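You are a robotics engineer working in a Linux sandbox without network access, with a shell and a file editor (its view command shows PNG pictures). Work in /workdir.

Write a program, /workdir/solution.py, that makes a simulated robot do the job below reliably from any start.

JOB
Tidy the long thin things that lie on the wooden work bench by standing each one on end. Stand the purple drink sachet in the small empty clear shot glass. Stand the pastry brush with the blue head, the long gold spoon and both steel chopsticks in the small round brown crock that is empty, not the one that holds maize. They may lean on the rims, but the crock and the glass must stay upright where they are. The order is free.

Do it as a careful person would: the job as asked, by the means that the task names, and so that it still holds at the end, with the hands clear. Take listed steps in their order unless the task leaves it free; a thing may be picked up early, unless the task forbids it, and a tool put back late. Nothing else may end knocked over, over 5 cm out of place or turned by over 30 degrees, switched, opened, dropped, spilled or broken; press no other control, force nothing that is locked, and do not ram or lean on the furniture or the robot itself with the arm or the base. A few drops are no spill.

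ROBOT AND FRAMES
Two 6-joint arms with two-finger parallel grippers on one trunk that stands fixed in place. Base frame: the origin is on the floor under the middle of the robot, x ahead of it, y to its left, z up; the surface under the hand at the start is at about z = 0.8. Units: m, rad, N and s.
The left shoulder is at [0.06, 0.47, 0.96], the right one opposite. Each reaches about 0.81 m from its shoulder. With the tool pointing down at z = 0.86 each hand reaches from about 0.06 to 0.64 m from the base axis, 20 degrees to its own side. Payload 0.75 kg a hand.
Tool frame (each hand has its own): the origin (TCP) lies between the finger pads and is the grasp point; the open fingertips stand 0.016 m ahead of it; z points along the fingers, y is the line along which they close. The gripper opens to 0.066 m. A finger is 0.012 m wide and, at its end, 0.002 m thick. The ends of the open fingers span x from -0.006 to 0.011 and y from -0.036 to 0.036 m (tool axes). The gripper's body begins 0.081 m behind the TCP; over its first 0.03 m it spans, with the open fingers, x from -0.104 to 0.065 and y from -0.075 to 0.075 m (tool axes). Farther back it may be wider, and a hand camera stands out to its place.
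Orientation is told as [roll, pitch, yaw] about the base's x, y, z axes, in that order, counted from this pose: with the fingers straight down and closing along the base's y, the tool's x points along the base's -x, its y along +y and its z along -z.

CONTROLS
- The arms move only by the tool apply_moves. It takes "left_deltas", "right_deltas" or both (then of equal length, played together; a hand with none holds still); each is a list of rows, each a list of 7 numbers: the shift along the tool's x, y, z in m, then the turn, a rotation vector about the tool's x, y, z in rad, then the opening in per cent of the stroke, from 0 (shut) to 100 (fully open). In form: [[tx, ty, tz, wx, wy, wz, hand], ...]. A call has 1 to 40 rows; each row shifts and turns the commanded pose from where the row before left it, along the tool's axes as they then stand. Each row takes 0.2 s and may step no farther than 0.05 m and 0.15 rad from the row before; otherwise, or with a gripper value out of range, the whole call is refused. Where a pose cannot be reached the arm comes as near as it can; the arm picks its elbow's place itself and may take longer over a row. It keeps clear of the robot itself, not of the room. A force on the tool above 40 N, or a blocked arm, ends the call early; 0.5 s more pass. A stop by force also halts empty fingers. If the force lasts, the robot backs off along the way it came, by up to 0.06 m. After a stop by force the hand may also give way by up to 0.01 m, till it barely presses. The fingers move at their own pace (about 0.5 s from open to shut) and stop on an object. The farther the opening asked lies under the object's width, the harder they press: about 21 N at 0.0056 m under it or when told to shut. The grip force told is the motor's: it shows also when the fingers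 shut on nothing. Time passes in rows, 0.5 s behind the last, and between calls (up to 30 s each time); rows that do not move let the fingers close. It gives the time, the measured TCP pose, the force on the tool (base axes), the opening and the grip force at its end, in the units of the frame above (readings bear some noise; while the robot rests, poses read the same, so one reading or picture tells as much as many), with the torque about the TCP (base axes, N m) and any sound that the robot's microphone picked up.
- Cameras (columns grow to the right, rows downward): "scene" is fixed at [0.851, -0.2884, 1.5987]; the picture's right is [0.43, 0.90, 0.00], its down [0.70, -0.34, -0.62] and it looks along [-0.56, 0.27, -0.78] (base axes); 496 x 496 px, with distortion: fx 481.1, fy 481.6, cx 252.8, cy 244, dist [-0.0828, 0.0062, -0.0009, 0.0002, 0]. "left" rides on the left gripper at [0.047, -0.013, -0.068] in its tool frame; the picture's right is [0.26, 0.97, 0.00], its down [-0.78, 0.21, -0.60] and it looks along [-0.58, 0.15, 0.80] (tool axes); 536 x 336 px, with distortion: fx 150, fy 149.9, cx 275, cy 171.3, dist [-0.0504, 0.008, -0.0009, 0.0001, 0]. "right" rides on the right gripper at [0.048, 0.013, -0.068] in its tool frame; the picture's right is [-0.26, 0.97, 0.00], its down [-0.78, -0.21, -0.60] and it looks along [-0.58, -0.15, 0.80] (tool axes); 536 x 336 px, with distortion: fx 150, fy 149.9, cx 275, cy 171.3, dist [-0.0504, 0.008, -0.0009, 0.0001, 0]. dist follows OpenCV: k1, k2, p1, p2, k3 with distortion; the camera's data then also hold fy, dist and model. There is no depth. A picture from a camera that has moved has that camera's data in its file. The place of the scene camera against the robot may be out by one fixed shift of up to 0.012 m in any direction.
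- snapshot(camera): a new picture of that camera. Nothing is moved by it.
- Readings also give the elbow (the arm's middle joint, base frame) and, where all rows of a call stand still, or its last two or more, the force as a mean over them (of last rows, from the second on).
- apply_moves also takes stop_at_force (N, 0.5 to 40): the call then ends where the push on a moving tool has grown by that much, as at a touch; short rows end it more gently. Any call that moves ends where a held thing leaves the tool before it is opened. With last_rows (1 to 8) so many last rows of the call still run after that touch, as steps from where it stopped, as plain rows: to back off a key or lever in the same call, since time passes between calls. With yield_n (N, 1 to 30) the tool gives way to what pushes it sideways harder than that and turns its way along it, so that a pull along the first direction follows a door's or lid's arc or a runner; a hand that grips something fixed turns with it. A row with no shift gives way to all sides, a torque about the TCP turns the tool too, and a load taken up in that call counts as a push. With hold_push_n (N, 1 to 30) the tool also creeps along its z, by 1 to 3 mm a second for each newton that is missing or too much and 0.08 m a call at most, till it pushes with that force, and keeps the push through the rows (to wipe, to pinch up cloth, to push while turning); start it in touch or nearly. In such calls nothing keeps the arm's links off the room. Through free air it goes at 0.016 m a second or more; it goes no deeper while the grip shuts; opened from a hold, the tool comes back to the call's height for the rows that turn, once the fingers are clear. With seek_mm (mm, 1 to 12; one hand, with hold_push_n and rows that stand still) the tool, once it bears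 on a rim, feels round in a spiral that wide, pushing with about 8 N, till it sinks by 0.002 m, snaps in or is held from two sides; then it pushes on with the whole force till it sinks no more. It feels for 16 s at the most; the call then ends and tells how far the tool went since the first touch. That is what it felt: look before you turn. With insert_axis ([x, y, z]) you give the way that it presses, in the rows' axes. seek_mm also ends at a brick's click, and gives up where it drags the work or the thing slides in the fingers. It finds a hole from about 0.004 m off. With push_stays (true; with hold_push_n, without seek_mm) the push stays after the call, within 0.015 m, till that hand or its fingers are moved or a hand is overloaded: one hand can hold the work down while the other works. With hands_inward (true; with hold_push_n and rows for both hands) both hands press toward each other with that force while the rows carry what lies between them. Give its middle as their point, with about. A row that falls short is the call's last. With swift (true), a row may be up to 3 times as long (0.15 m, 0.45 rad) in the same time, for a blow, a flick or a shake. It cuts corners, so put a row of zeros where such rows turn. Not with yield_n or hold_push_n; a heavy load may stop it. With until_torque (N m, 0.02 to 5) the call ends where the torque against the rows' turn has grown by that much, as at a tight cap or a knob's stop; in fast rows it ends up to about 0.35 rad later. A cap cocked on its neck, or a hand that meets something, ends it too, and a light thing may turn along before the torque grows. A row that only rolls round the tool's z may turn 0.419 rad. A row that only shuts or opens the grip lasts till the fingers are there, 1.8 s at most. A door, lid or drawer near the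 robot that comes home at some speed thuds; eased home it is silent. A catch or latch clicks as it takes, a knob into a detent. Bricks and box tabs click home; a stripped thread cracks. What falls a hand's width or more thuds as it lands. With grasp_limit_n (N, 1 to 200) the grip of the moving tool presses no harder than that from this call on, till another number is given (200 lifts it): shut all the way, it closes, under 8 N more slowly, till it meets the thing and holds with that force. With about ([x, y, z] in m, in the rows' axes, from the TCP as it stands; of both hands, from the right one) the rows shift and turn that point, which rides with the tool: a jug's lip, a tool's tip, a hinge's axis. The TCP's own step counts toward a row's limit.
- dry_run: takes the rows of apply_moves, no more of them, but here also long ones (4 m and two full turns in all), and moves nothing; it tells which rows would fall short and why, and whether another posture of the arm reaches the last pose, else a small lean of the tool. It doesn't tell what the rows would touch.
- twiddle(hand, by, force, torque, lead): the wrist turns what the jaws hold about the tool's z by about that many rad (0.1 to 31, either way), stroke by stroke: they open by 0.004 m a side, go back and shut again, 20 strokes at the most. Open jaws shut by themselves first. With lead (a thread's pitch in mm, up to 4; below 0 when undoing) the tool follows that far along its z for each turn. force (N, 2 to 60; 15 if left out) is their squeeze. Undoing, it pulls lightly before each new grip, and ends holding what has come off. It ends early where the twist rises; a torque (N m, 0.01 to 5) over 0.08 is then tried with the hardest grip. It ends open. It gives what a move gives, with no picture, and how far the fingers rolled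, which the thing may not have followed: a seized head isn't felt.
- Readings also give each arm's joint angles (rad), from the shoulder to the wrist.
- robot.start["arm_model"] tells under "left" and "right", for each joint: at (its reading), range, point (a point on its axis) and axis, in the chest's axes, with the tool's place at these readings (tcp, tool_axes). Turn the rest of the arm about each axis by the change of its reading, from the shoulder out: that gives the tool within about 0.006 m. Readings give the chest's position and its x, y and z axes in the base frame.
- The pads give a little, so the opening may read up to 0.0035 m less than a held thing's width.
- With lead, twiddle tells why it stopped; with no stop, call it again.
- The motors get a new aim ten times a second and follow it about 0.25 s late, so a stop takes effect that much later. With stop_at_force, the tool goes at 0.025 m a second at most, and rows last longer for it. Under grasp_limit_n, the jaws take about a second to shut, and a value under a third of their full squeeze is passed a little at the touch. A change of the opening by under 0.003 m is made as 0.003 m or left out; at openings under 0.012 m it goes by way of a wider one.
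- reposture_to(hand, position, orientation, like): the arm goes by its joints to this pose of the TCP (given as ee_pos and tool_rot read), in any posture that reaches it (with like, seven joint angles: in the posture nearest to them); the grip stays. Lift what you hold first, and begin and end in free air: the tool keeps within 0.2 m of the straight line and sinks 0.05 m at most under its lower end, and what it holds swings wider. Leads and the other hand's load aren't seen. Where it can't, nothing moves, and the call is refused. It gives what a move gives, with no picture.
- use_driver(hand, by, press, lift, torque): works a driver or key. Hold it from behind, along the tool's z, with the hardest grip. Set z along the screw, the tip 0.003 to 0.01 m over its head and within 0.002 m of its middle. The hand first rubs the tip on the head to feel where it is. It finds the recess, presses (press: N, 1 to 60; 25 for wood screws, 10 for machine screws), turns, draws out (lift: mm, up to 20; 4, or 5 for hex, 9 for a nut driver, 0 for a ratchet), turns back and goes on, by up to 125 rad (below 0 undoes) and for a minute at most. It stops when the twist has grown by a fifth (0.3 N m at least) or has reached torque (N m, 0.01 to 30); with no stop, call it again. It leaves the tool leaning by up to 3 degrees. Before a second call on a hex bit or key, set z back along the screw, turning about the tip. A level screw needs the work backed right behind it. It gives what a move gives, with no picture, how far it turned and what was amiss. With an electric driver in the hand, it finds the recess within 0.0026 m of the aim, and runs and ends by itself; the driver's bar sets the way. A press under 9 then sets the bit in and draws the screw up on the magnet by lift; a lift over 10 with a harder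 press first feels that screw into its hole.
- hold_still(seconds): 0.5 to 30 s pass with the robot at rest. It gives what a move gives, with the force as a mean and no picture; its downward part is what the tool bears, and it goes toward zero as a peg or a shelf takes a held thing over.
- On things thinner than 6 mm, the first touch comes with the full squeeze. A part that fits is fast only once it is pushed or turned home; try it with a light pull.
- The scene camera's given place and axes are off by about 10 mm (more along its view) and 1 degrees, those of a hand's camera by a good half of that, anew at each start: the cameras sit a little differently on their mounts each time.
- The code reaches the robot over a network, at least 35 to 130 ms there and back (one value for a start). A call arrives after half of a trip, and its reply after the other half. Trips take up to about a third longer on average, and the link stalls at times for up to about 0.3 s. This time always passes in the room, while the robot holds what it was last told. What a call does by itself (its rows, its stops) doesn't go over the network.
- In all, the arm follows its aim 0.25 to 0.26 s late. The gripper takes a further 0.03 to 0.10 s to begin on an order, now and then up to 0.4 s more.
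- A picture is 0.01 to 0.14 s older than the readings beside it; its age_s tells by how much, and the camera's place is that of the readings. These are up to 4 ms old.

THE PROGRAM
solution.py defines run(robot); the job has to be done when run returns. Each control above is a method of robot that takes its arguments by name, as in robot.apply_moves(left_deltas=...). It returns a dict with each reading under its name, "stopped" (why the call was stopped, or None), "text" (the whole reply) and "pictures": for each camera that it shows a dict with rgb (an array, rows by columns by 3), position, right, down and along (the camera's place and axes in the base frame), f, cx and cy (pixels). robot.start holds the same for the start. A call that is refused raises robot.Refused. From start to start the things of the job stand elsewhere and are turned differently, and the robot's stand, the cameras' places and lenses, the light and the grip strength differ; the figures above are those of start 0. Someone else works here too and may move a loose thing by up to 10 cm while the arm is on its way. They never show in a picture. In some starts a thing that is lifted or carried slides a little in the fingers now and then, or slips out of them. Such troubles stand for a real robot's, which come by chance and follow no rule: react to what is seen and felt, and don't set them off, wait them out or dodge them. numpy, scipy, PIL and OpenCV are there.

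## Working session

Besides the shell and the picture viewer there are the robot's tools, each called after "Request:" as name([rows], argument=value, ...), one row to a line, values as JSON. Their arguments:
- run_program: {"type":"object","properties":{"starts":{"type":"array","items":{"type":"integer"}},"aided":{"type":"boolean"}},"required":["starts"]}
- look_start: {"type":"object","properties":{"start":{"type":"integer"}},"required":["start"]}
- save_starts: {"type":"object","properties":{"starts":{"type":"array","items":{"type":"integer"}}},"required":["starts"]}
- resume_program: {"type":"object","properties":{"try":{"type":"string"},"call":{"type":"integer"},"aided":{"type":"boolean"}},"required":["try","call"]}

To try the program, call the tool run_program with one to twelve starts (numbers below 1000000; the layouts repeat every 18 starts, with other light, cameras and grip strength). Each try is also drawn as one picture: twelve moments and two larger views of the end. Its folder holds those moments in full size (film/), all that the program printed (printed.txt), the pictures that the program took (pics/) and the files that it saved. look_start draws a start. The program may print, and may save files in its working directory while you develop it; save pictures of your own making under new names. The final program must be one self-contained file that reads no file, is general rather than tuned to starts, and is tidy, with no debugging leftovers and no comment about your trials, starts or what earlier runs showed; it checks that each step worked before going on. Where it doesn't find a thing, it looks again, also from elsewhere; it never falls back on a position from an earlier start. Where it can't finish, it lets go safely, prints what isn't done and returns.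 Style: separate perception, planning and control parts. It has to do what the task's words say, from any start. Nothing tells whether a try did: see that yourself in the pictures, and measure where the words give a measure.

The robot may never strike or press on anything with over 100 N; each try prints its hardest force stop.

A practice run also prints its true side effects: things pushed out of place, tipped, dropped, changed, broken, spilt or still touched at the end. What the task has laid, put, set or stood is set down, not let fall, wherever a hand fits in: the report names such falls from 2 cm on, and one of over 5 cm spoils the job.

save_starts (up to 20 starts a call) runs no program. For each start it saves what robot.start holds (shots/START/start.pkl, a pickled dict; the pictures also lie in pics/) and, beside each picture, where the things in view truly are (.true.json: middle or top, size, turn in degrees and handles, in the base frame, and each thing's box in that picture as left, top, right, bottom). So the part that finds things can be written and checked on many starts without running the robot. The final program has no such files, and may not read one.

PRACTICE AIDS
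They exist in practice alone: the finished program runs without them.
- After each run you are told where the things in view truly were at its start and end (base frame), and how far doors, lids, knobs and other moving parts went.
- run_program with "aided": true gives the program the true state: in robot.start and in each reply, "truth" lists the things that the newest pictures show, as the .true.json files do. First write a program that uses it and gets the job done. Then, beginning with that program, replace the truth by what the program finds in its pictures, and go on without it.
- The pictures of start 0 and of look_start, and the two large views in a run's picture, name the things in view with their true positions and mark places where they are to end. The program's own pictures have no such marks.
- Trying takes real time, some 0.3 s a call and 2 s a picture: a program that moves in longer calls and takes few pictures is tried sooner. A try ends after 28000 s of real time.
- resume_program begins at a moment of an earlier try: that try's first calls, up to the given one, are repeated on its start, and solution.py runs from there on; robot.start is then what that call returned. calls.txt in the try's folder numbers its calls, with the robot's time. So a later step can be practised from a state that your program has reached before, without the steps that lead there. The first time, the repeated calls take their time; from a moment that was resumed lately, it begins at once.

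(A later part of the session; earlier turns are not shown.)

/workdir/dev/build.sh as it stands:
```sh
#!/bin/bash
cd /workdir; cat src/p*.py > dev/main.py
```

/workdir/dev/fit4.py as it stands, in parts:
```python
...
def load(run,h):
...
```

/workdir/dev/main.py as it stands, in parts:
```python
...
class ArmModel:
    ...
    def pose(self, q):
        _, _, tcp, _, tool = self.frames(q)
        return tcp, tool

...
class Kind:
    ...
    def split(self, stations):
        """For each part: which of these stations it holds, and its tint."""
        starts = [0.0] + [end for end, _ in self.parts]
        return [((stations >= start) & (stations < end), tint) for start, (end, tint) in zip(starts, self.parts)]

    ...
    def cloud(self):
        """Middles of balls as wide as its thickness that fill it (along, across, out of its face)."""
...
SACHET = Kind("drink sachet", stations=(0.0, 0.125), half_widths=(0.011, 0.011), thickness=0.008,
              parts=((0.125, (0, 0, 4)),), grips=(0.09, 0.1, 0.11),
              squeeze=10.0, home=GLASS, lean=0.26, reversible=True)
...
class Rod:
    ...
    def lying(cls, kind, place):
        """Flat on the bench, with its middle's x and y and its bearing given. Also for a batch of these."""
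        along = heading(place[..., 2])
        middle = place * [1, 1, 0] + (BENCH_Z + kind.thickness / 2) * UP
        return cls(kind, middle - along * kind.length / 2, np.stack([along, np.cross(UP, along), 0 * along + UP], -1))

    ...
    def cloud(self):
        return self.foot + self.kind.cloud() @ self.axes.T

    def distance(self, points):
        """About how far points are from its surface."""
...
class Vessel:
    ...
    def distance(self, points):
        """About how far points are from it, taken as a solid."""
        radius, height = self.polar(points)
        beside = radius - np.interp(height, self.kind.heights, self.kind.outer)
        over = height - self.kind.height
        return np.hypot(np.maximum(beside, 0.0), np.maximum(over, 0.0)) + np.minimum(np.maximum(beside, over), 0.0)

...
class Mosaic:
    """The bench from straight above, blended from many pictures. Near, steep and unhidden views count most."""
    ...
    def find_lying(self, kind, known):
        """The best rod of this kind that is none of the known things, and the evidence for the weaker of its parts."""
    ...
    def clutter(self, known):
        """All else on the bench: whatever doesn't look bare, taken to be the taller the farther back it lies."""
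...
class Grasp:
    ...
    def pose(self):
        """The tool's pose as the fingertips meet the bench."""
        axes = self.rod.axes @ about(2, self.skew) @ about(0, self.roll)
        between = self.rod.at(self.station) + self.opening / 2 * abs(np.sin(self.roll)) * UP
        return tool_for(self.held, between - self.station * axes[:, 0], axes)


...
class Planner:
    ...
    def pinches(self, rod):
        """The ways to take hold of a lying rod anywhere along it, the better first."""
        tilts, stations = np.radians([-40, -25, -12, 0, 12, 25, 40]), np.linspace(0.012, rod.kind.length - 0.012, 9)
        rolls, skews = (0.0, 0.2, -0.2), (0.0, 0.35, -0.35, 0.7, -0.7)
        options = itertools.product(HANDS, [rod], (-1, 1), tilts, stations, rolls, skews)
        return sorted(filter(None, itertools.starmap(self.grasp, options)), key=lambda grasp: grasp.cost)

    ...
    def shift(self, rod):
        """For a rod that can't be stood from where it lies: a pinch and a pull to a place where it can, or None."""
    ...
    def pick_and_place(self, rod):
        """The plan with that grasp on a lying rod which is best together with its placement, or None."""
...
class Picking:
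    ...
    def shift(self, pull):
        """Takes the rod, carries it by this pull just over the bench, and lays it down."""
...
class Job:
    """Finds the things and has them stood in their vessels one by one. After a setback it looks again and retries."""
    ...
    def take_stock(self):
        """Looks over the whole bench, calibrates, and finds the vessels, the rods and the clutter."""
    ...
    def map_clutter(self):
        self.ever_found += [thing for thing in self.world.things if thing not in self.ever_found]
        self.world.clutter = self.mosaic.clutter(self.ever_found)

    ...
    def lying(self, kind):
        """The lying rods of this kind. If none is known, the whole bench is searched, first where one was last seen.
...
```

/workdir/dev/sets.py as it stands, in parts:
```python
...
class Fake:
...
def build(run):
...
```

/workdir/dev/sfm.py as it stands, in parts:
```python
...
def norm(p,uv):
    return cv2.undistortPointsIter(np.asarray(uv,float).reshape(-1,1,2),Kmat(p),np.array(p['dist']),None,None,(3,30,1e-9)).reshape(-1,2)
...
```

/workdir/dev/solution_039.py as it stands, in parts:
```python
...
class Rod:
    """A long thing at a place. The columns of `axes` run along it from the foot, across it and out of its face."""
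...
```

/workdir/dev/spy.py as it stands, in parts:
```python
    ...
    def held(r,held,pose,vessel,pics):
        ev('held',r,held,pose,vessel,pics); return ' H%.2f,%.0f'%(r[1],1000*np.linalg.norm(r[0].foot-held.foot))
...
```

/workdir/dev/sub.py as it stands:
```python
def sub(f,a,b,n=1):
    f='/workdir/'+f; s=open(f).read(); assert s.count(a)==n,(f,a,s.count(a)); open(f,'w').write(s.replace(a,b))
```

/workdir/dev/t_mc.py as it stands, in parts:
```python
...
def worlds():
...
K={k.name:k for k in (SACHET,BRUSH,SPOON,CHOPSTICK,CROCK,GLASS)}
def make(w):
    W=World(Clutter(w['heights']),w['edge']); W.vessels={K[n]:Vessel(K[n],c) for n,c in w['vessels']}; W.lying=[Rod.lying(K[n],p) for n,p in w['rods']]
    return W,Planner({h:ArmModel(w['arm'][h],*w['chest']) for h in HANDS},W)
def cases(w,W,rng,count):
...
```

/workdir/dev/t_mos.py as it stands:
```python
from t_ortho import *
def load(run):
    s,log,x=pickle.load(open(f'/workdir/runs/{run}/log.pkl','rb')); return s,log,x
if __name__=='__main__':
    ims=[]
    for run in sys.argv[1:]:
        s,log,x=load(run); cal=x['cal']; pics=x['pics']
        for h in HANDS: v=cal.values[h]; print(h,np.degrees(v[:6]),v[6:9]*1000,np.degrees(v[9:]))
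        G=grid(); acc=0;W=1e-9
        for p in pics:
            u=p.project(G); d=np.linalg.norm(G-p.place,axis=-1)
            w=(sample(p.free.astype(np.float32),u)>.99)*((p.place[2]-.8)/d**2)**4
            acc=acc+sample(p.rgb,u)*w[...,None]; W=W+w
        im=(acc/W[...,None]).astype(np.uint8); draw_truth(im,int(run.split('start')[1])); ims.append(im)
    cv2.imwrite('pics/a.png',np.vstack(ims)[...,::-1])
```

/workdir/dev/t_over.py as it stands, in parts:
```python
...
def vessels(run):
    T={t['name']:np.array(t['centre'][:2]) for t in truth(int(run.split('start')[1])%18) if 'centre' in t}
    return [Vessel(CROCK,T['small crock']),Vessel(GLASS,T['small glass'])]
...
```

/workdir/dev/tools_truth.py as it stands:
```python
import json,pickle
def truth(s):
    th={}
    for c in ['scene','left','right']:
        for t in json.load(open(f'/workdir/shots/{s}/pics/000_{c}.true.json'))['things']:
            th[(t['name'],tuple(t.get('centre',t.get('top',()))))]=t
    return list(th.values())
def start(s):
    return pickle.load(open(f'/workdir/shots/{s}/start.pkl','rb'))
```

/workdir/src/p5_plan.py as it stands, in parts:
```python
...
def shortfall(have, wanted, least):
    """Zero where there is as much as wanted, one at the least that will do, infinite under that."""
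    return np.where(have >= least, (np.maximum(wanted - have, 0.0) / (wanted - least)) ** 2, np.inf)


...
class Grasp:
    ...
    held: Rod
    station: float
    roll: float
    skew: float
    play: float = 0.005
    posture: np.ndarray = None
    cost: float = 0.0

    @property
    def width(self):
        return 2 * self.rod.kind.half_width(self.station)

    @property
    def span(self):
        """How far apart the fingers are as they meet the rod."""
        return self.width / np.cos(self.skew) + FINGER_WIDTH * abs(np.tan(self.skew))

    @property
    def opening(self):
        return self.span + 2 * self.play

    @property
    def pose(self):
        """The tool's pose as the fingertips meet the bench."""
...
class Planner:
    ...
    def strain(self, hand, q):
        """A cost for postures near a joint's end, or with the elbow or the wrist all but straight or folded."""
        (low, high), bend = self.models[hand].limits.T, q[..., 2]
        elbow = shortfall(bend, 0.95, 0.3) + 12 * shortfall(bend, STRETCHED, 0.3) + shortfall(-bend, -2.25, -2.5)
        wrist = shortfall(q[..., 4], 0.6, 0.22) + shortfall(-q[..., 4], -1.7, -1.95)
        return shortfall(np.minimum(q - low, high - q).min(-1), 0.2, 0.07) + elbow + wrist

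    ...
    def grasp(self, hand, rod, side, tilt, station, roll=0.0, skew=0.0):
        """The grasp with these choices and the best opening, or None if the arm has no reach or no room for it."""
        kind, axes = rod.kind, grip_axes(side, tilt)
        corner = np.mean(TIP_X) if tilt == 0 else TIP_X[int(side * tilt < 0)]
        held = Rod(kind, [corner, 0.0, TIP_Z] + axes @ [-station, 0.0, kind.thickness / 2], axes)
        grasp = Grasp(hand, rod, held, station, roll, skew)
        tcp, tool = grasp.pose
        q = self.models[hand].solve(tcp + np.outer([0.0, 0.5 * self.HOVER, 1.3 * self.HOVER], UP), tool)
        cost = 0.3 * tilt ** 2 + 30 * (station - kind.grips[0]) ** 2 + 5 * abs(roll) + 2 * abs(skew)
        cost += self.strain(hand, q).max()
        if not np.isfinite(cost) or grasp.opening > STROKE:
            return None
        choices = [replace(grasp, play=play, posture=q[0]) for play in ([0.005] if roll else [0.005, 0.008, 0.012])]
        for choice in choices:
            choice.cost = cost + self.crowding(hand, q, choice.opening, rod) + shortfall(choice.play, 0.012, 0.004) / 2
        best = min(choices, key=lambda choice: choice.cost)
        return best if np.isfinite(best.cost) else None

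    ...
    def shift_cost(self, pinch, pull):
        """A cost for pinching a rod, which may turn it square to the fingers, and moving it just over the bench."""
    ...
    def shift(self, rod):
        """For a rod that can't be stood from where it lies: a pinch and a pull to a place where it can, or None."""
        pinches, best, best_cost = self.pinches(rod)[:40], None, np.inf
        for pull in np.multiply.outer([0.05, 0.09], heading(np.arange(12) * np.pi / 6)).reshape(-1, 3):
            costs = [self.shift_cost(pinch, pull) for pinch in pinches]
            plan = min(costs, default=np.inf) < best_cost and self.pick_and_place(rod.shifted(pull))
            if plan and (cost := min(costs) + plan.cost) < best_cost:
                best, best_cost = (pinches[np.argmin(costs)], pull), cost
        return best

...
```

```bash
cd /workdir/dev && export OMP_NUM_THREADS=1 && cat > t_710.py <<'E'
from sets import *
import time
def world(run):
    f='/tmp/w_%s.pkl'%run
    pics=build(run); n=int(run.split('start')[1]); start=pickle.load(open(f'/workdir/shots/{n}/start.pkl','rb'))
    job=Job(Fake(start)); job.rig.survey=lambda:pics[:20]; job.take_stock(); return job,pics
def show(g): return '%s side%+d tilt%.0f st%.0f roll%.1f skew%.2f op%.0f cost%.2f'%(g.hand[0],-np.sign(g.held.axes[0,0]),np.degrees(np.arcsin(-g.held.axes[2,0])),1000*g.station,g.roll,g.skew,1000*g.opening,g.cost)
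if __name__=='__main__':
    job,pics=world('039_start710'); W=job.world; P=job.rig.planner
    print({h:np.degrees(v[:6]) for h,v in job.rig.calibration.values.items()},[v.centre for v in W.vessels.values()])
    r=W.lying[0]; print(r.place,show(P.pick_and_place(r).grasp)); W.lying.remove(r); rods=[]
    for a in (21,25,29):
        r,e=Mosaic(pics[a:a+3],W.edge).find_lying(SACHET,W.things); W.lying.append(r); job.map_clutter(); W.lying.remove(r); rods.append(r.place)
        t0=time.time(); s=P.shift(r); print(r.place,'%.2f'%e,P.pick_and_place(r) is not None,s and (show(s[0]),s[1],s[0].pose[0]),'%.0fs'%(time.time()-t0))
        pin=P.pinches(r); print(len(pin),[show(g) for g in pin[:3]],'level',[show(g) for g in pin if not g.roll][:3])
    s=pickle.load(open('/workdir/shots/710/start.pkl','rb'))
    pickle.dump((dict(arm=s['arm_model'],chest=(np.array(s['chest position']),np.array(s['chest axes'])),edge=W.edge,heights=W.clutter.heights,vessels=[(v.kind.name,v.centre) for v in W.vessels.values()],rods=[(t.kind.name,t.place) for t in W.lying]),rods),open('/tmp/w710.pkl','wb'))
E
python t_710.py; cat > ../solution.py <<'E'
def run(robot):
    def show(r): print(r["right_ee_pos"], r["right_tool_rot"], r["right_opening"], r["right_ft_force"], [(t["centre"], t["yaw"], t.get("tilt")) for t in r.get("truth", []) if "sachet" in t["name"]])
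    robot.snapshot(camera="right")
    r = robot.hold_still(seconds=0.5); show(r)
    op = 100 * r["right_opening"] / 0.066
    for k in (0.8, 0.6, 0.45, 0.3):
        show(robot.apply_moves(right_deltas=[[0, 0, 0, 0, 0, 0, op * k]] * 3, grasp_limit_n=10)); robot.snapshot(camera="right")
E
```

```text
{'right': array([ 0.827,  0.454, -0.384, -2.384, -0.605,  2.506]), 'left': array([ 0.142,  0.218, -0.202,  0.029, -0.033,  0.839])} [array([0.445, 0.029]), array([0.584, 0.01 ])]
[ 0.521 -0.139  3.008] r side+1 tilt20 st110 roll0.0 skew0.00 op38 cost0.25
[ 0.557 -0.043  3.013] 0.74 False ('r side-1 tilt25 st62 roll-0.2 skew0.70 op49 cost3.80', array([-0.045, -0.078,  0.   ]), array([ 0.559, -0.045,  0.823])) 3s
44 ['r side-1 tilt40 st12 roll-0.2 skew0.35 op38 cost2.55', 'r side-1 tilt40 st25 roll0.0 skew0.70 op55 cost2.56', 'r side-1 tilt40 st25 roll-0.2 skew0.35 op38 cost2.90'] level ['r side-1 tilt40 st25 roll0.0 skew0.70 op55 cost2.56', 'r side-1 tilt40 st12 roll0.0 skew0.70 op55 cost3.10', 'r side-1 tilt40 st37 roll0.0 skew0.70 op63 cost3.44']
[ 0.557 -0.035  0.021] 0.76 False ('r side+1 tilt-40 st88 roll0.2 skew0.70 op49 cost4.84', array([-0.078, -0.045,  0.   ]), array([ 0.581, -0.039,  0.822])) 2s
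25 ['r side+1 tilt-40 st75 roll0.2 skew0.70 op49 cost3.28', 'r side+1 tilt-40 st62 roll0.2 skew0.70 op49 cost3.35', 'r side+1 tilt-40 st88 roll0.0 skew0.70 op63 cost3.57'] level ['r side+1 tilt-40 st88 roll0.0 skew0.70 op63 cost3.57', 'r side+1 tilt-25 st75 roll0.0 skew0.70 op63 cost11.94']
[ 0.552 -0.003  2.924] 0.44 False None 1s
0 [] level []
```

Request:
resume_program(try="039_start710", call=69, aided=true)

```text
start 710: the program ran to its end; ended at 170 s after 10 calls; force stops 0; side effects: stick is still touched; picture: runs/041_start710/film.png
truly, at the start (base frame, m): drink sachet middle [0.518, -0.139, 0.804], turned 172.0 degrees; shot top [0.583, 0.01, 0.808], turned -8.0 degrees; pastry brush middle [0.483, -0.284, 0.806], turned 160.0 degrees; long spoon middle [0.501, 0.462, 0.802], turned 144.0 degrees; steel chopstick middle [0.488, -0.165, 0.802], turned 0.0 degrees; steel chopstick middle [0.51, 0.3, 0.802], turned -180.0 degrees; small crock middle [0.443, 0.029, 0.851], turned -128.0 degrees; small glass middle [0.584, 0.01, 0.828], turned -8.0 degrees; rice wine bowl middle [0.68, 0.192, 0.823], turned 90.0 degrees; soybean measuring cup middle [0.685, 0.32, 0.85], turned -90.0 degrees; steel cup middle [0.705, 0.06, 0.839], turned 90.0 degrees; tea cup middle [0.725, -0.03, 0.833], turned 90.0 degrees
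truly, at the end (base frame, m): drink sachet middle [0.553, -0.047, 0.804], turned -153.0 degrees; pastry brush middle [0.483, -0.284, 0.806], turned 160.0 degrees; long spoon middle [0.501, 0.462, 0.802], turned 144.0 degrees; steel chopstick middle [0.488, -0.165, 0.802], turned 0.0 degrees; steel chopstick middle [0.51, 0.3, 0.802], turned -180.0 degrees; small glass middle [0.584, 0.01, 0.828], turned -8.0 degrees; small crock middle [0.443, 0.029, 0.851], turned -128.0 degrees; tea cup middle [0.725, -0.03, 0.833], turned 90.0 degrees; steel cup middle [0.705, 0.06, 0.839], turned 90.0 degrees; stone mortar middle [0.715, -0.17, 0.843], turned 90.0 degrees; rice wine bowl middle [0.68, 0.192, 0.823], turned 90.0 degrees; garlic clove middle [0.654, -0.325, 0.81], turned 90.0 degrees; side dish plate middle [0.67, -0.325, 0.81], turned 90.0 degrees; mandarin middle [0.86, -0.065, 0.821], turned 90.0 degrees; garlic clove middle [0.678, -0.325, 0.81], turned 90.0 degrees; mandarin middle [0.86, 0.0, 0.821], turned 90.0 degrees
truly, parts that move: hand vacuum power button slides from 0 (shut) to 2 (open) mm: -0 at the start, -0 to -0 on the way, -0 at the end
[0.5618, -0.0503, 0.8255] [0.246, -0.424, 0.483] 0.0499 [2.5, 1.6, 7.2] [([0.556, -0.045, 0.804], 173.0, 0)]
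[0.5621, -0.0513, 0.824] [0.241, -0.422, 0.484] 0.0386 [-6.5, -5.1, 5.1] [([0.555, -0.043, 0.804], 174.0, 0)]
[0.5623, -0.0519, 0.8234] [0.241, -0.42, 0.484] 0.03 [-12.2, -8.1, 2.8] [([0.552, -0.045, 0.804], -173.0, 0)]
[0.562, -0.0522, 0.8227] [0.245, -0.42, 0.48] 0.0226 [-17.1, -11.6, 3.9] [([0.553, -0.048, 0.804], -153.0, 0)]
[0.5619, -0.0517, 0.823] [0.245, -0.421, 0.478] 0.0207 [2.2, 2.9, 5.3] [([0.553, -0.047, 0.804], -153.0, 1)]
```

```bash
cd /workdir/dev && export OMP_NUM_THREADS=1 && cp solution_039.py ../solution.py && sed -n 22,60p t_mc.py && python - <<'E'
from sub import sub
sub('src/p5_plan.py','''    @property
    def opening(self):
        return self.span''','''    @property
    def bite(self):
        """The share of the rod's thickness that the higher finger meets."""
        return 1 - self.span * abs(np.sin(self.roll)) / self.rod.kind.thickness

    @property
    def opening(self):
        return self.span''')
sub('src/p5_plan.py','''        cost += self.strain(hand, q).max()
''','''        cost += self.strain(hand, q).max() + shortfall(grasp.bite, 0.6, 0.28)
''')
sub('src/p5_plan.py','np.multiply.outer([0.05, 0.09]','np.multiply.outer([0.03, 0.055, 0.09]')
E
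cd .. && sh dev/build.sh && cd dev && cat > t_710b.py <<'E'
from t_mc import *
from t_710 import show
w,rods=pickle.load(open('/tmp/w710.pkl','rb')); W,P=make(w)
for p in rods:
    r=Rod.lying(SACHET,p); t0=time.time(); s=P.shift(r); print(p,s and (show(s[0]),s[1],'%.1f'%P.shift_cost(*s)),'%.0fs'%(time.time()-t0))
E
python t_710b.py
```

```text
def cases(w,W,rng,count):
    base=list(W.lying)
    for k,rod in enumerate(base):
        n=0
        for _ in range(200):
            if n>=count: break
            r=Rod.lying(rod.kind,rod.place+rng.uniform(.04,.1)*heading(rng.uniform(0,7)))
            c=r.cloud()
            if (c[:,0]-np.polyval(W.edge,c[:,1])).min()<0.0: continue
            if min(t.distance(c).min() for t in [*W.vessels.values(),*[b for b in base if b is not rod]])<0.008: continue
            if W.clutter.distance(c-[0.012,0,0]).min()<=0: continue
            n+=1; W.lying=[r]+base[k+1:]
            yield k,r
    W.lying=base
if __name__=='__main__':
    rng=np.random.default_rng(1); bad=[]; tot=Counter()
    for n,w in sorted(worlds().items()):
        W,P=make(w)
        for k,r in cases(w,W,rng,int(sys.argv[1])):
            tot[r.kind.name]+=1
            if P.pick_and_place([r]) is None:
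                g=len(list(P.grasps(r))); bad.append((n,k,r.place)); print(n,r.kind.name[-6:],r.place,'grasps',g,flush=True)
    print(tot,len(bad)); pickle.dump(bad,open('/tmp/bad.pkl','wb'))
[ 0.557 -0.043  3.013] ('r side-1 tilt40 st25 roll-0.2 skew0.35 op38 cost3.72', array([-0.045, -0.078,  0.   ]), '4.9') 3s
[ 0.557 -0.035  0.021] ('r side+1 tilt-40 st88 roll0.0 skew0.70 op63 cost3.57', array([-0.   , -0.055,  0.   ]), '4.7') 2s
[ 0.552 -0.003  2.924] None 1s
```

```bash
cd /workdir/dev && export OMP_NUM_THREADS=1 && cat > t_mc6.py <<'E'
"""Moved rods: which have no direct plan (-> /tmp/bad6.pkl); with 'shift': which pinch is chosen for those."""
from t_mc import *
from t_710 import show
import multiprocessing as mp
def one(n):
    w=worlds()[n]; W,P=make(w); rng=np.random.default_rng(n)
    return [(n,k,r.kind.name,r.place,P.pick_and_place(r) is not None) for k,r in cases(w,W,rng,12)]
def two(a):
    n,k,name,place,_=a; W,P=make(worlds()[n]); W.lying=W.lying[k+1:]; r=Rod.lying(K[name],place); t0=time.time(); s=P.shift(r)
    gap=[1000*t.distance(r.cloud()).min() for t in (*W.vessels.values(),W.clutter)]
    return '%2d %s %s gap %.0f/%.0f/%.0f %s %.0fs'%(n,name[-5:],place,*gap,s and '%s pull %.0f'%(show(s[0]),1000*np.linalg.norm(s[1])) or 'NONE pinches %d'%len(P.pinches(r)),time.time()-t0)
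if __name__=='__main__':
    with mp.Pool(2) as p:
        if sys.argv[1]=='make':
            R=sum(p.map(one,sorted(worlds()),1),[]); bad=[r for r in R if not r[4]]; print(len(R),len(bad)); pickle.dump(bad,open('/workdir/dev/bad6.pkl','wb'))
        print('\n'.join(p.map(two,pickle.load(open('/workdir/dev/bad6.pkl','rb')),1)))
E
time python t_mc6.py make
```

```text
1051 36
 0 achet [ 0.467 -0.142  0.061] gap 10/14/64 r side-1 tilt12 st88 roll0.2 skew0.00 op32 cost3.19 pull 55 2s
 0 achet [ 0.551 -0.143  0.061] gap 50/18/0 NONE pinches 4 2s
 0 stick [ 0.476 -0.133  0.041] gap 11/13/22 r side+1 tilt0 st137 roll0.2 skew0.35 op21 cost5.24 pull 90 2s
 0 stick [ 0.505 -0.144  0.041] gap 24/26/0 r side-1 tilt12 st87 roll0.2 skew0.00 op16 cost2.57 pull 90 2s
 0 stick [ 0.5   -0.14   0.041] gap 19/21/0 r side-1 tilt25 st87 roll0.2 skew0.00 op16 cost6.88 pull 30 2s
 0 stick [ 0.487 -0.143  0.041] gap 21/24/9 r side-1 tilt12 st112 roll0.2 skew0.00 op16 cost2.20 pull 90 2s
 0 stick [ 0.491 -0.147  0.041] gap 26/28/5 r side-1 tilt12 st112 roll0.2 skew0.00 op16 cost3.01 pull 90 3s
 1 achet [ 0.511 -0.149  0.299] gap 48/100/31 r side+1 tilt-25 st25 roll0.0 skew0.70 op55 cost2.20 pull 55 5s
 1 achet [ 0.502 -0.136  0.299] gap 33/88/48 r side+1 tilt-40 st12 roll0.0 skew0.70 op49 cost3.61 pull 55 3s
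 5 achet [ 0.582 -0.082  1.324] gap 154/85/45 r side+1 tilt-25 st12 roll0.0 skew-0.70 op63 cost1.69 pull 90 5s
 5 achet [ 0.577 -0.068  1.324] gap 140/74/54 r side-1 tilt-25 st12 roll0.0 skew-0.35 op52 cost1.58 pull 90 5s
 5 achet [ 0.594 -0.069  1.324] gap 149/69/37 r side+1 tilt-40 st100 roll0.0 skew-0.70 op63 cost2.07 pull 90 4s
 5 achet [ 0.604 -0.062  1.324] gap 149/60/32 r side+1 tilt-40 st88 roll0.0 skew-0.70 op63 cost2.61 pull 90 4s
 5 achet [ 0.574 -0.103  1.324] gap 170/108/46 r side-1 tilt-25 st25 roll0.0 skew-0.35 op52 cost1.53 pull 90 5s
 5 achet [ 0.612 -0.09   1.324] gap 176/86/15 NONE pinches 0 1s
 5 achet [ 0.603 -0.101  1.324] gap 181/99/21 r side+1 tilt-25 st12 roll-0.2 skew-0.35 op38 cost3.80 pull 90 3s
 8 achet [ 0.567 -0.057  3.005] gap 57/43/35 r side-1 tilt40 st12 roll0.0 skew0.35 op44 cost1.80 pull 55 4s
 8 achet [ 0.52  -0.062  3.005] gap 39/55/67 r side-1 tilt25 st12 roll-0.2 skew0.00 op32 cost2.11 pull 55 5s
10 stick [ 0.552 -0.162  1.734] gap 174/106/0 r side-1 tilt0 st162 roll-0.2 skew0.00 op16 cost2.60 pull 90 5s
10 stick [ 0.543 -0.152  1.734] gap 162/95/9 r side-1 tilt0 st162 roll-0.2 skew0.00 op16 cost2.47 pull 90 8s
11 stick [0.59  0.32  1.556] gap 168/224/3 NONE pinches 0 2s
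11 stick [0.578 0.267 1.556] gap 124/171/3 l side-1 tilt0 st212 roll-0.2 skew0.00 op16 cost2.43 pull 90 6s
11 stick [0.587 0.266 1.556] gap 130/170/0 l side+1 tilt-12 st212 roll-0.2 skew-0.35 op21 cost5.43 pull 90 3s
11 stick [0.574 0.389 1.556] gap 214/292/22 l side+1 tilt-40 st162 roll0.0 skew-0.70 op42 cost2.25 pull 90 8s
11 stick [0.573 0.286 1.556] gap 132/189/9 l side+1 tilt0 st187 roll-0.2 skew0.00 op16 cost2.28 pull 90 7s
11 stick [0.595 0.339 1.556] gap 186/244/0 NONE pinches 0 2s
11 stick [0.591 0.304 1.556] gap 158/209/0 NONE pinches 0 2s
11 stick [0.569 0.397 1.556] gap 220/301/32 l side+1 tilt-40 st162 roll0.0 skew-0.70 op42 cost2.25 pull 90 8s
12 brush [ 0.517 -0.364  0.903] gap 309/94/0 r side+1 tilt-12 st57 roll0.0 skew0.00 op60 cost0.28 pull 90 5s
12 brush [ 0.522 -0.34   0.903] gap 290/73/0 r side-1 tilt-12 st35 roll0.0 skew0.00 op60 cost0.35 pull 90 5s
12 brush [ 0.507 -0.323  0.903] gap 268/52/0 r side+1 tilt-12 st35 roll0.0 skew0.00 op60 cost0.35 pull 90 5s
14 achet [ 0.535 -0.165  2.165] gap 47/35/10 r side-1 tilt25 st12 roll0.0 skew0.35 op44 cost1.29 pull 90 5s
14 brush [ 0.448 -0.496 -2.46 ] gap 342/298/5 r side-1 tilt40 st194 roll0.2 skew0.00 op27 cost1.78 pull 30 5s
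15 brush [ 0.393 -0.477 -2.348] gap 350/253/9 r side-1 tilt-25 st103 roll0.0 skew0.00 op42 cost0.14 pull 90 6s
15 brush [ 0.426 -0.477 -2.348] gap 350/251/9 r side+1 tilt-12 st80 roll0.0 skew0.00 op45 cost0.21 pull 90 6s
15 spoon [ 0.542  0.412 -1.562] gap 289/421/45 l side-1 tilt0 st129 roll0.2 skew0.00 op17 cost1.48 pull 90 8s
real	3m28.129s
user	6m31.669s
sys	0m2.798s
```

```bash
cd /workdir && ls && wc -l src/*.py && ls -d */ && ls -d runs/* 2>/dev/null | tail -20
```

```text
dev
pics
runs
shots
solution.py
src
start0
    29 src/p0_head.py
   130 src/p1_kin.py
   242 src/p2_cam.py
   226 src/p3_world.py
   365 src/p4_see.py
   403 src/p5_plan.py
   264 src/p6_ctl.py
   418 src/p7_job.py
  2077 total
dev/
pics/
runs/
shots/
src/
start0/
runs/037_start626
runs/037_start628
runs/037_start630
runs/037_start643
runs/038_start615
runs/038_start626
runs/038_start643
runs/039_start704
runs/039_start705
runs/039_start706
runs/039_start708
runs/039_start710
runs/039_start711
runs/039_start713
runs/039_start714
runs/039_start716
runs/039_start717
runs/039_start719
runs/039_start721
runs/041_start710
```

```bash
cd /workdir && cat src/p0_head.py && cat src/p7_job.py
```

```text
"""Stand the long thin things on the bench on end: the sachet in the shot glass, the rest in the empty crock.

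The file has four parts: kinematics, perception, planning and control.
"""
import itertools
from collections import Counter
from contextlib import suppress
from dataclasses import dataclass, field, replace
from functools import cached_property

import cv2
import numpy as np
from scipy import ndimage, spatial
from scipy.spatial.transform import Rotation

HANDS = ("right", "left")
SIDE = {"right": -1.0, "left": 1.0}
BENCH_Z = 0.8
REACH = (0.68, 0.6)
UP = np.array([0.0, 0.0, 1.0])
TOOL_DOWN = np.diag([-1.0, 1.0, -1.0])
STROKE = 0.066
TIP_Z = 0.016
TIP_X = (-0.001, 0.0086)
FINGER_WIDTH = 0.012
FINGER_FLARE = 0.2
FINGER_THICKENING = 0.41
STRETCHED = 0.7  # With the elbow bent by less, the joints' friction reads as a large force along the arm.



class Picking:
    """One hand takes one lying rod."""

    UNMOVED = 0.3

    def __init__(self, rig, grasp, found_twice):
        self.rig, self.planner, self.grasp, self.kind = rig, rig.planner, grasp, grasp.rod.kind
        self.arm, self.found_twice = rig.arms[grasp.hand], found_twice

    def hover(self):
        """Takes the open hand over the rod."""
        arm, (tcp, tool) = self.arm, self.grasp.pose
        self.rig.rest(self.rig.other(arm))
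        arm.opening = STROKE
        self.rig.travel(arm, arm.model.solve(tcp + self.planner.HOVER * UP, tool))

    def aim(self):
        """Makes sure that the rod still lies under the hand, and corrects the grasp by what the hand's camera shows.

        One view may miss it in glare, so a rod that was found twice in the same place is felt for all the same.
        """
        rod, evidence, shown = fit_lying(self.grasp.rod, [self.arm.look()], 0.0)
        if mean_evidence(evidence, shown) >= self.UNMOVED:
            self.grasp = replace(self.grasp, rod=rod)
        elif not self.found_twice:
            raise Setback("it is no longer seen where it lay")

    def touch_down(self):
        """Lowers the hand over the rod's place till the fingertips meet the bench.

        A hand that leans sideways keeps its light push, for it has to sink as the fingers close.
        """
        arm, (tcp, tool) = self.arm, self.grasp.pose
        arm.settle(tcp + arm.FEELING[0] * UP, tool, 0.06, 0.002)
        arm.feel_down(tcp, tool, arm.FEELING)
        if not self.grasp.roll:
            arm.ease()

    def rise(self, height=Planner.HOVER):
        tcp, tool = self.arm.pose
        self.arm.glide(tcp + height * UP, tool, 0.05)

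    def gripping(self):
        """Whether the fingers stand about as far apart as the rod is wide."""
        return max(0.0007, self.grasp.width - 0.007) < self.arm.gap < self.grasp.span + 0.004

    def still_holds(self):
        """Whether the rod is still there when the fingers have had the time to close."""
        with suppress(Setback):
            self.arm.grip(0.0)
        return self.gripping()

    def pick(self):
        arm = self.arm
        arm.opening = self.grasp.opening
        try:
            self.touch_down()
            arm.grip(0.0, grasp_limit_n=self.kind.squeeze)
            if arm.gap > self.grasp.width + 0.002:
                arm.grip(0.0)
            if not self.gripping():
                raise Setback(f"the fingers closed to {arm.gap:.4f} m, which is not its width")
        except Setback:
            self.leave()
            raise
        arm.held = self.grasp.held

    def leave(self):
        """Leaves the rod lying on the bench."""
        self.arm.held = None
        self.arm.grip(self.grasp.opening)
        self.rise()

    def shift(self, pull):
        """Takes the rod, carries it by this pull just over the bench, and lays it down."""
        self.hover()
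        self.aim()
        self.pick()
        self.grasp = replace(self.grasp, rod=self.grasp.rod.shifted(pull))
        try:
            self.rise(0.008)
            self.touch_down()
        finally:
            self.leave()


class Handling(Picking):
    """One try at standing one rod in its vessel. One hand works, and the other one's camera watches."""

    SEEN = 0.25

    def __init__(self, rig, grasp, found_twice, stand):
        super().__init__(rig, grasp, found_twice)
        self.stand, self.watcher = stand, rig.other(self.arm)
        self.vessel = rig.world.vessels[self.kind.home]
        self.drop = self.planner.drop(self.kind.home) * UP
        self.background = None

    def post_watcher(self, taken):
        """Takes the watcher to a place, not one of those taken, from which it sees the rod go in and lean over."""
        arm, stand = self.arm, self.stand
        postures = np.vstack([arm.posture, self.planner.stops(arm.hand, self.grasp.held, stand.foot, stand.axes)])
        middles, radii = self.planner.balls(arm.hand, postures, 0.04)
        line = stand.at(np.linspace(0.0, self.kind.length, 10)) + self.drop
        busy = np.vstack([*middles, line]), np.r_[np.tile(radii, len(postures)), np.zeros(len(line))]
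        leaning = self.vessel.top + 0.06 * UP + 2.2 * self.kind.home.inner[-1] * stand.rimward
        sights = np.vstack([self.vessel.top, line[:6:2], stand.at(self.kind.length * np.array([0.65, 0.85])), leaning])
        self.rig.post(self.watcher, sights, stand.axes[:, 1], 0.19, busy, taken)

    def take(self, posts_taken):
        """Grips the rod, and has the watcher take its picture of the vessel without it."""
        self.hover()
        self.post_watcher(posts_taken)
        self.aim()
        self.pick()
        self.background = self.watcher.look()

    def watch(self):
        """How the watcher sees the rod sit in the fingers, or None if it doesn't see it, and the watcher's picture."""
        picture = self.watcher.look()
        held, evidence = fit_held(self.grasp.held, self.arm.pose, self.vessel, (self.background, picture))
        return held if evidence >= self.SEEN else None, picture

    def carry(self):
        """Brings the rod over its vessel, and corrects for how it has moved in the fingers, till it hangs right."""
        arm = self.arm
        for tolerance in (0.003, 0.004, 0.006, 0.008):
            tcp, tool = tool_for(arm.held, self.stand.foot, self.stand.axes)
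            goal = arm.model.solve(tcp + self.drop, tool)
            if np.abs(goal - arm.posture).max() > 0.25:
                self.rig.travel(arm, goal)
            arm.settle(tcp + self.drop, tool, 0.05, 0.002, arm.held.foot)
            if not self.gripping():
                raise Setback("it slipped out of the fingers")
            held, picture = self.watch()
            if held is None:
                raise Setback("the other hand's camera doesn't see it over its vessel")
            if np.linalg.norm(held.foot - arm.held.foot) < tolerance:
                if has_moved(self.vessel, picture):
                    raise Setback(f"the {self.vessel.kind.name} is no longer in its place")
                return
            arm.held = held
            placement = self.planner.placement(arm.hand, held, arm.posture, self.planner.options(self.kind, self.stand),
                                               self.rig.balls(self.watcher))
            if placement is None:
                raise Setback("it can't be stood as it now sits in the fingers")
            self.stand = placement.rod
        raise Setback("it keeps moving in the fingers")

    def lower(self):
        """Lowers the rod to the vessel's floor. If it doesn't go in, it is raised again."""
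        arm = self.arm
        nearer, last_steps = (0.002, (-0.004, -0.006, -0.008)) if self.kind.skids else (0.0, (0.0,))
        tcp, tool = tool_for(arm.held, self.stand.foot + nearer * self.stand.rimward, self.stand.axes)
        try:
            for height in (0.6 * self.drop, arm.FEELING[0] * UP):
                if not arm.settle(tcp + height, tool, 0.05, 0.002, arm.held.foot):
                    self.rig.world.standing.append(self.stand)
                    raise Setback("something is in its way down")
            arm.feel_down(tcp, tool, arm.FEELING[:1] + last_steps)
            arm.ease()
            held, _ = self.watch()
            if held and self.vessel.room(held.placed(*arm.pose).at_height(self.vessel.top[2] - 1e-6)) < -0.004:
                arm.held = held
                raise Setback("it missed the vessel's mouth")
        except Setback:
            if self.still_holds():
                arm.glide(tcp + self.drop, tool, 0.05)
            raise

    def let_go(self):
        """Opens the fingers and draws them off, if there is room."""
        arm = self.arm
        arm.held = None
        arm.grip(self.grasp.width + self.planner.RELEASE_GAP)
        tcp, tool = arm.pose
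        goal = tcp + self.planner.retreat(tool)
        postures = arm.model.solve(np.array([tcp, goal]), tool)
        if np.isfinite(postures).all():
            here, there = self.planner.clearance(arm.hand, postures, arm.opening, self.rig.balls(self.watcher))
            if there > min(here - 0.005, 0.0):
                arm.glide(goal, tool, 0.05)

    def put_back(self):
        """Lays the rod down where it was taken from. If it doesn't get there, it tries again from higher up."""
        arm, (tcp, tool) = self.arm, self.grasp.pose
        for _ in range(3):
            with suppress(Setback):
                self.rig.rest(self.watcher)
            with suppress(Setback):
                self.rig.travel(arm, arm.model.solve(tcp + self.planner.HOVER * UP, tool))
                self.touch_down()
                return self.leave()
            if arm.held is None or not self.still_holds():
                break
            with suppress(Setback):
                self.rise()
        else:
            self.sink()
        self.let_go()

    def sink(self):
        """Lowers the hand till the rod, or the hand, meets whatever lies below."""
        tcp, tool = self.arm.pose
        middles, radii = self.rig.balls(self.arm)
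        lowest = min(self.arm.held.placed(tcp, tool).cloud()[:, 2].min(), (middles[:, 2] - radii).min())
        with suppress(Setback):
            self.arm.glide(tcp - (lowest - BENCH_Z - 0.01) * UP, tool, 0.025, free=False, stop_at_force=12.0)

    def standing(self):
        """The rod as the watcher sees it stand in the vessel, or None."""
        rod, evidence = fit_standing(self.stand, self.vessel, (self.background, self.watcher.look()))
        return rod if evidence >= self.SEEN else None


class Job:
    """Finds the things and has them stood in their vessels one by one. After a setback it looks again and retries."""

    SURE, FOUND, HINT = 0.4, 0.25, 0.15

    def __init__(self, robot):
        self.rig = Rig(robot)
        self.world = self.rig.world
        self.todo, self.unconfirmed, self.missed = list(JOB), [], set()
        self.leads, self.posts = {}, {kind: [] for kind in JOB}
        self.mosaic, self.ever_found = None, []

    def take_stock(self):
        """Looks over the whole bench, calibrates, and finds the vessels, the rods and the clutter."""
        world, pictures = self.world, self.rig.survey()
        if not self.rig.calibrate(pictures):
            pictures += self.rig.survey()
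            if not self.rig.calibrate(pictures):
                raise Setback("the hands' pictures don't agree with each other")
        self.mosaic = Mosaic(pictures)
        world.edge = self.mosaic.edge
        self.map_clutter()
        for kind in (CROCK, GLASS):
            self.find_vessel(kind, pictures, (world.edge[1] + 0.02, -REACH[1]), REACH)
        for kind in JOB:
            rod, evidence = self.mosaic.find_lying(kind, world.things)
            if evidence >= self.FOUND:
                world.lying.append(rod)
            elif rod:
                self.leads[kind] = rod.middle
        self.map_clutter()

    def map_clutter(self):
        self.ever_found += [thing for thing in self.world.things if thing not in self.ever_found]
        self.world.clutter = self.mosaic.clutter(self.ever_found)

    def around(self, place, taken=()):
        """Pictures of the bench around a place."""
        x = np.clip(place[0], np.polyval(self.world.edge, place[1]) + 0.08, 0.56)
        middle = np.array([x, np.clip(place[1], -0.52, 0.52), BENCH_Z])
        return self.rig.inspect(middle + 0.11 * heading(np.arange(6) * np.pi / 3), 3, taken)

    def find_vessel(self, kind, pictures, low, high):
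        """Finds an empty vessel between these corners. Till one clearly leads, it looks at the best ones again."""
        for again in (0, 1, 0, None):
            found = empty_vessels(kind, pictures, low, high)
            scores = [score for _, score in found] + [0.0, 0.0]
            if scores[0] > (0.12 if again is None else max(0.17, 1.5 * scores[1])):
                self.world.vessels[kind] = found[0][0]
                return
            if again is not None and again < len(found):
                pictures = pictures + self.around(found[again][0].top, pictures)
        self.world.vessels.pop(kind, None)

    def recheck_vessel(self, kind):
        """Finds a vessel anew, in case that it was moved with all that stands in it."""
        old = self.world.vessels[kind]
        self.find_vessel(kind, self.around(old.top), old.centre - 0.13, old.centre + 0.13)
        shift = self.world.vessels.get(kind, old).top - old.top
        for rod in self.world.standing:
            rod.foot = rod.foot + shift * (rod.kind.home == kind)

    def search(self, kind, places, enough=FOUND):
        """Looks for a lying rod that isn't known yet, around one place after another.

        What it half sees it looks at from new places, and takes for true only if it is still there.
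        """
        places, pictures, hints = list(places), [], []
        while places:
            pictures += self.around(places.pop(0), pictures)
            rod, evidence = Mosaic(pictures, self.world.edge).find_lying(kind, self.world.things)
            again = rod and any(np.linalg.norm(rod.middle - hint) < 0.03 for hint in hints)
            if evidence >= (enough if again else self.SURE):
                self.world.lying.append(rod)
                self.map_clutter()
                return True
            if evidence >= (self.HINT if len(hints) < 2 else self.FOUND) and len(hints) < 5:
                hints.append(rod.middle)
                places.insert(0, rod.middle)
        return False

    def lying(self, kind):
        """The lying rods of this kind. If none is known, the whole bench is searched, first where one was last seen.

        Once such a search has found nothing, faint signs of a rod are followed up too.
        """
        if not any(rod.kind == kind for rod in self.world.lying):
            lead = self.leads.get(kind, self.world.vessels[kind.home].top)
            strip = [np.array([np.polyval(self.world.edge, y) + 0.13, y, BENCH_Z]) for y in np.linspace(-0.48, 0.48, 6)]
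            places = [lead] + sorted(strip, key=lambda place: np.linalg.norm(place - lead))
            if not self.search(kind, places, self.HINT if kind in self.missed else self.FOUND):
                self.missed.add(kind)
        return [rod for rod in self.world.lying if rod.kind == kind]

    def take_up(self, rods):
        """Grips one of these rods. From then on it no longer counts as lying where it was found."""
        rod, plan = self.rig.planner.first_of(rods)
        self.world.lying.remove(rod)
        found_twice = np.linalg.norm(self.leads.get(rod.kind, np.inf) - rod.middle) < 0.015
        self.leads[rod.kind] = rod.middle
        if plan is None:
            self.bring_out(rod, found_twice)
            raise Setback("it was hemmed in, and had to be laid elsewhere first")
        handling = Handling(self.rig, plan.grasp, found_twice, plan.stand)
        handling.take(self.posts[rod.kind])
        return handling

    def bring_out(self, rod, found_twice):
        """Moves a rod to where a hand can take it and stand it."""
        plan = self.rig.planner.shift(rod)
        if plan is None:
            raise Setback("no way was found to take it and stand it")
        pinch, pull = plan
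        Picking(self.rig, pinch, found_twice).shift(pull)
        self.leads[rod.kind] = rod.middle + pull

    def stand_up(self, handling):
        """Stands the gripped rod in its vessel. If that fails, the rod is laid back, or sought where it slipped."""
        kind, arm = handling.kind, handling.arm
        try:
            handling.rise()
            handling.carry()
            handling.lower()
        except Setback:
            if handling.still_holds():
                self.posts[kind].append(handling.background.place)
                handling.put_back()
                self.recheck_vessel(kind.home)
                raise
            lost = arm.held.placed(*arm.pose)
            self.leads[kind] = lost.middle
            handling.let_go()
            over_vessel = handling.vessel.polar(lost.foot)[0] < kind.home.outer[-1] and lost.axes[2, 0] > 0.7
            standing = handling.standing() if over_vessel else None
            if standing is None:
                raise
        else:
            handling.let_go()
            standing = handling.standing()
        self.world.standing.append(standing or handling.stand)
        if standing is None:
            if self.search(kind, [handling.vessel.top]):
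                self.world.standing.pop()
                self.recheck_vessel(kind.home)
                raise Setback("it fell out of its vessel")
            self.unconfirmed.append(kind)
        elif standing.distance(handling.stand.at(kind.length)) > 0.02:
            self.world.standing.append(handling.stand)

    def check_bench(self):
        """Looks around the vessels for rods that have fallen out, and puts these on the list again."""
        for vessel in list(self.world.vessels.values()):
            mosaic = Mosaic(self.around(vessel.top), self.world.edge)
            for kind in dict.fromkeys(kind for kind in JOB if kind.home == vessel.kind and kind not in self.todo):
                rod, evidence = mosaic.find_lying(kind, self.world.things)
                if evidence >= self.FOUND - 0.05 and self.search(kind, [rod.middle]):
                    self.todo.append(kind)

    def work(self):
        """Goes through the list in up to three rounds, each with a few tries for a thing and a look at the result."""
        for _ in range(3):
            setbacks = Counter()
            while due := [kind for kind in self.todo if kind.home in self.world.vessels and setbacks[kind] < 4]:
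                kind = due[0]
                try:
                    rods = self.lying(kind)
                    if not rods:
                        setbacks[kind] += 4
                        raise Setback("it was not found on the bench")
                    self.stand_up(self.take_up(rods))
                    self.todo.remove(kind)
                except Setback as setback:
                    print(f"Setback with the {kind.name}: {setback}.")
                    setbacks[kind] += 1
            self.check_bench()
            if not self.todo:
                break

    def finish(self):
        """Takes the hands clear and tells what isn't done."""
        for arm in self.rig.arms.values():
            try:
                self.rig.rest(arm)
            except Setback as setback:
                print(f"The {arm.hand} arm is not at rest: {setback}.")
        for kind in self.todo:
            print(f"Not done: a {kind.name} doesn't stand in the {kind.home.name}.")
        for kind in self.unconfirmed:
            print(f"Not confirmed: a {kind.name} was let go in the {kind.home.name}, but wasn't seen there afterwards.")
        if not self.todo and not self.unconfirmed:
            print("Done: each thing was seen to stand in its vessel.")


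def run(robot):
    job = Job(robot)
    try:
        job.take_stock()
        job.work()
    except Setback as setback:
        print(f"Can't go on: {setback}.")
    job.finish()
```

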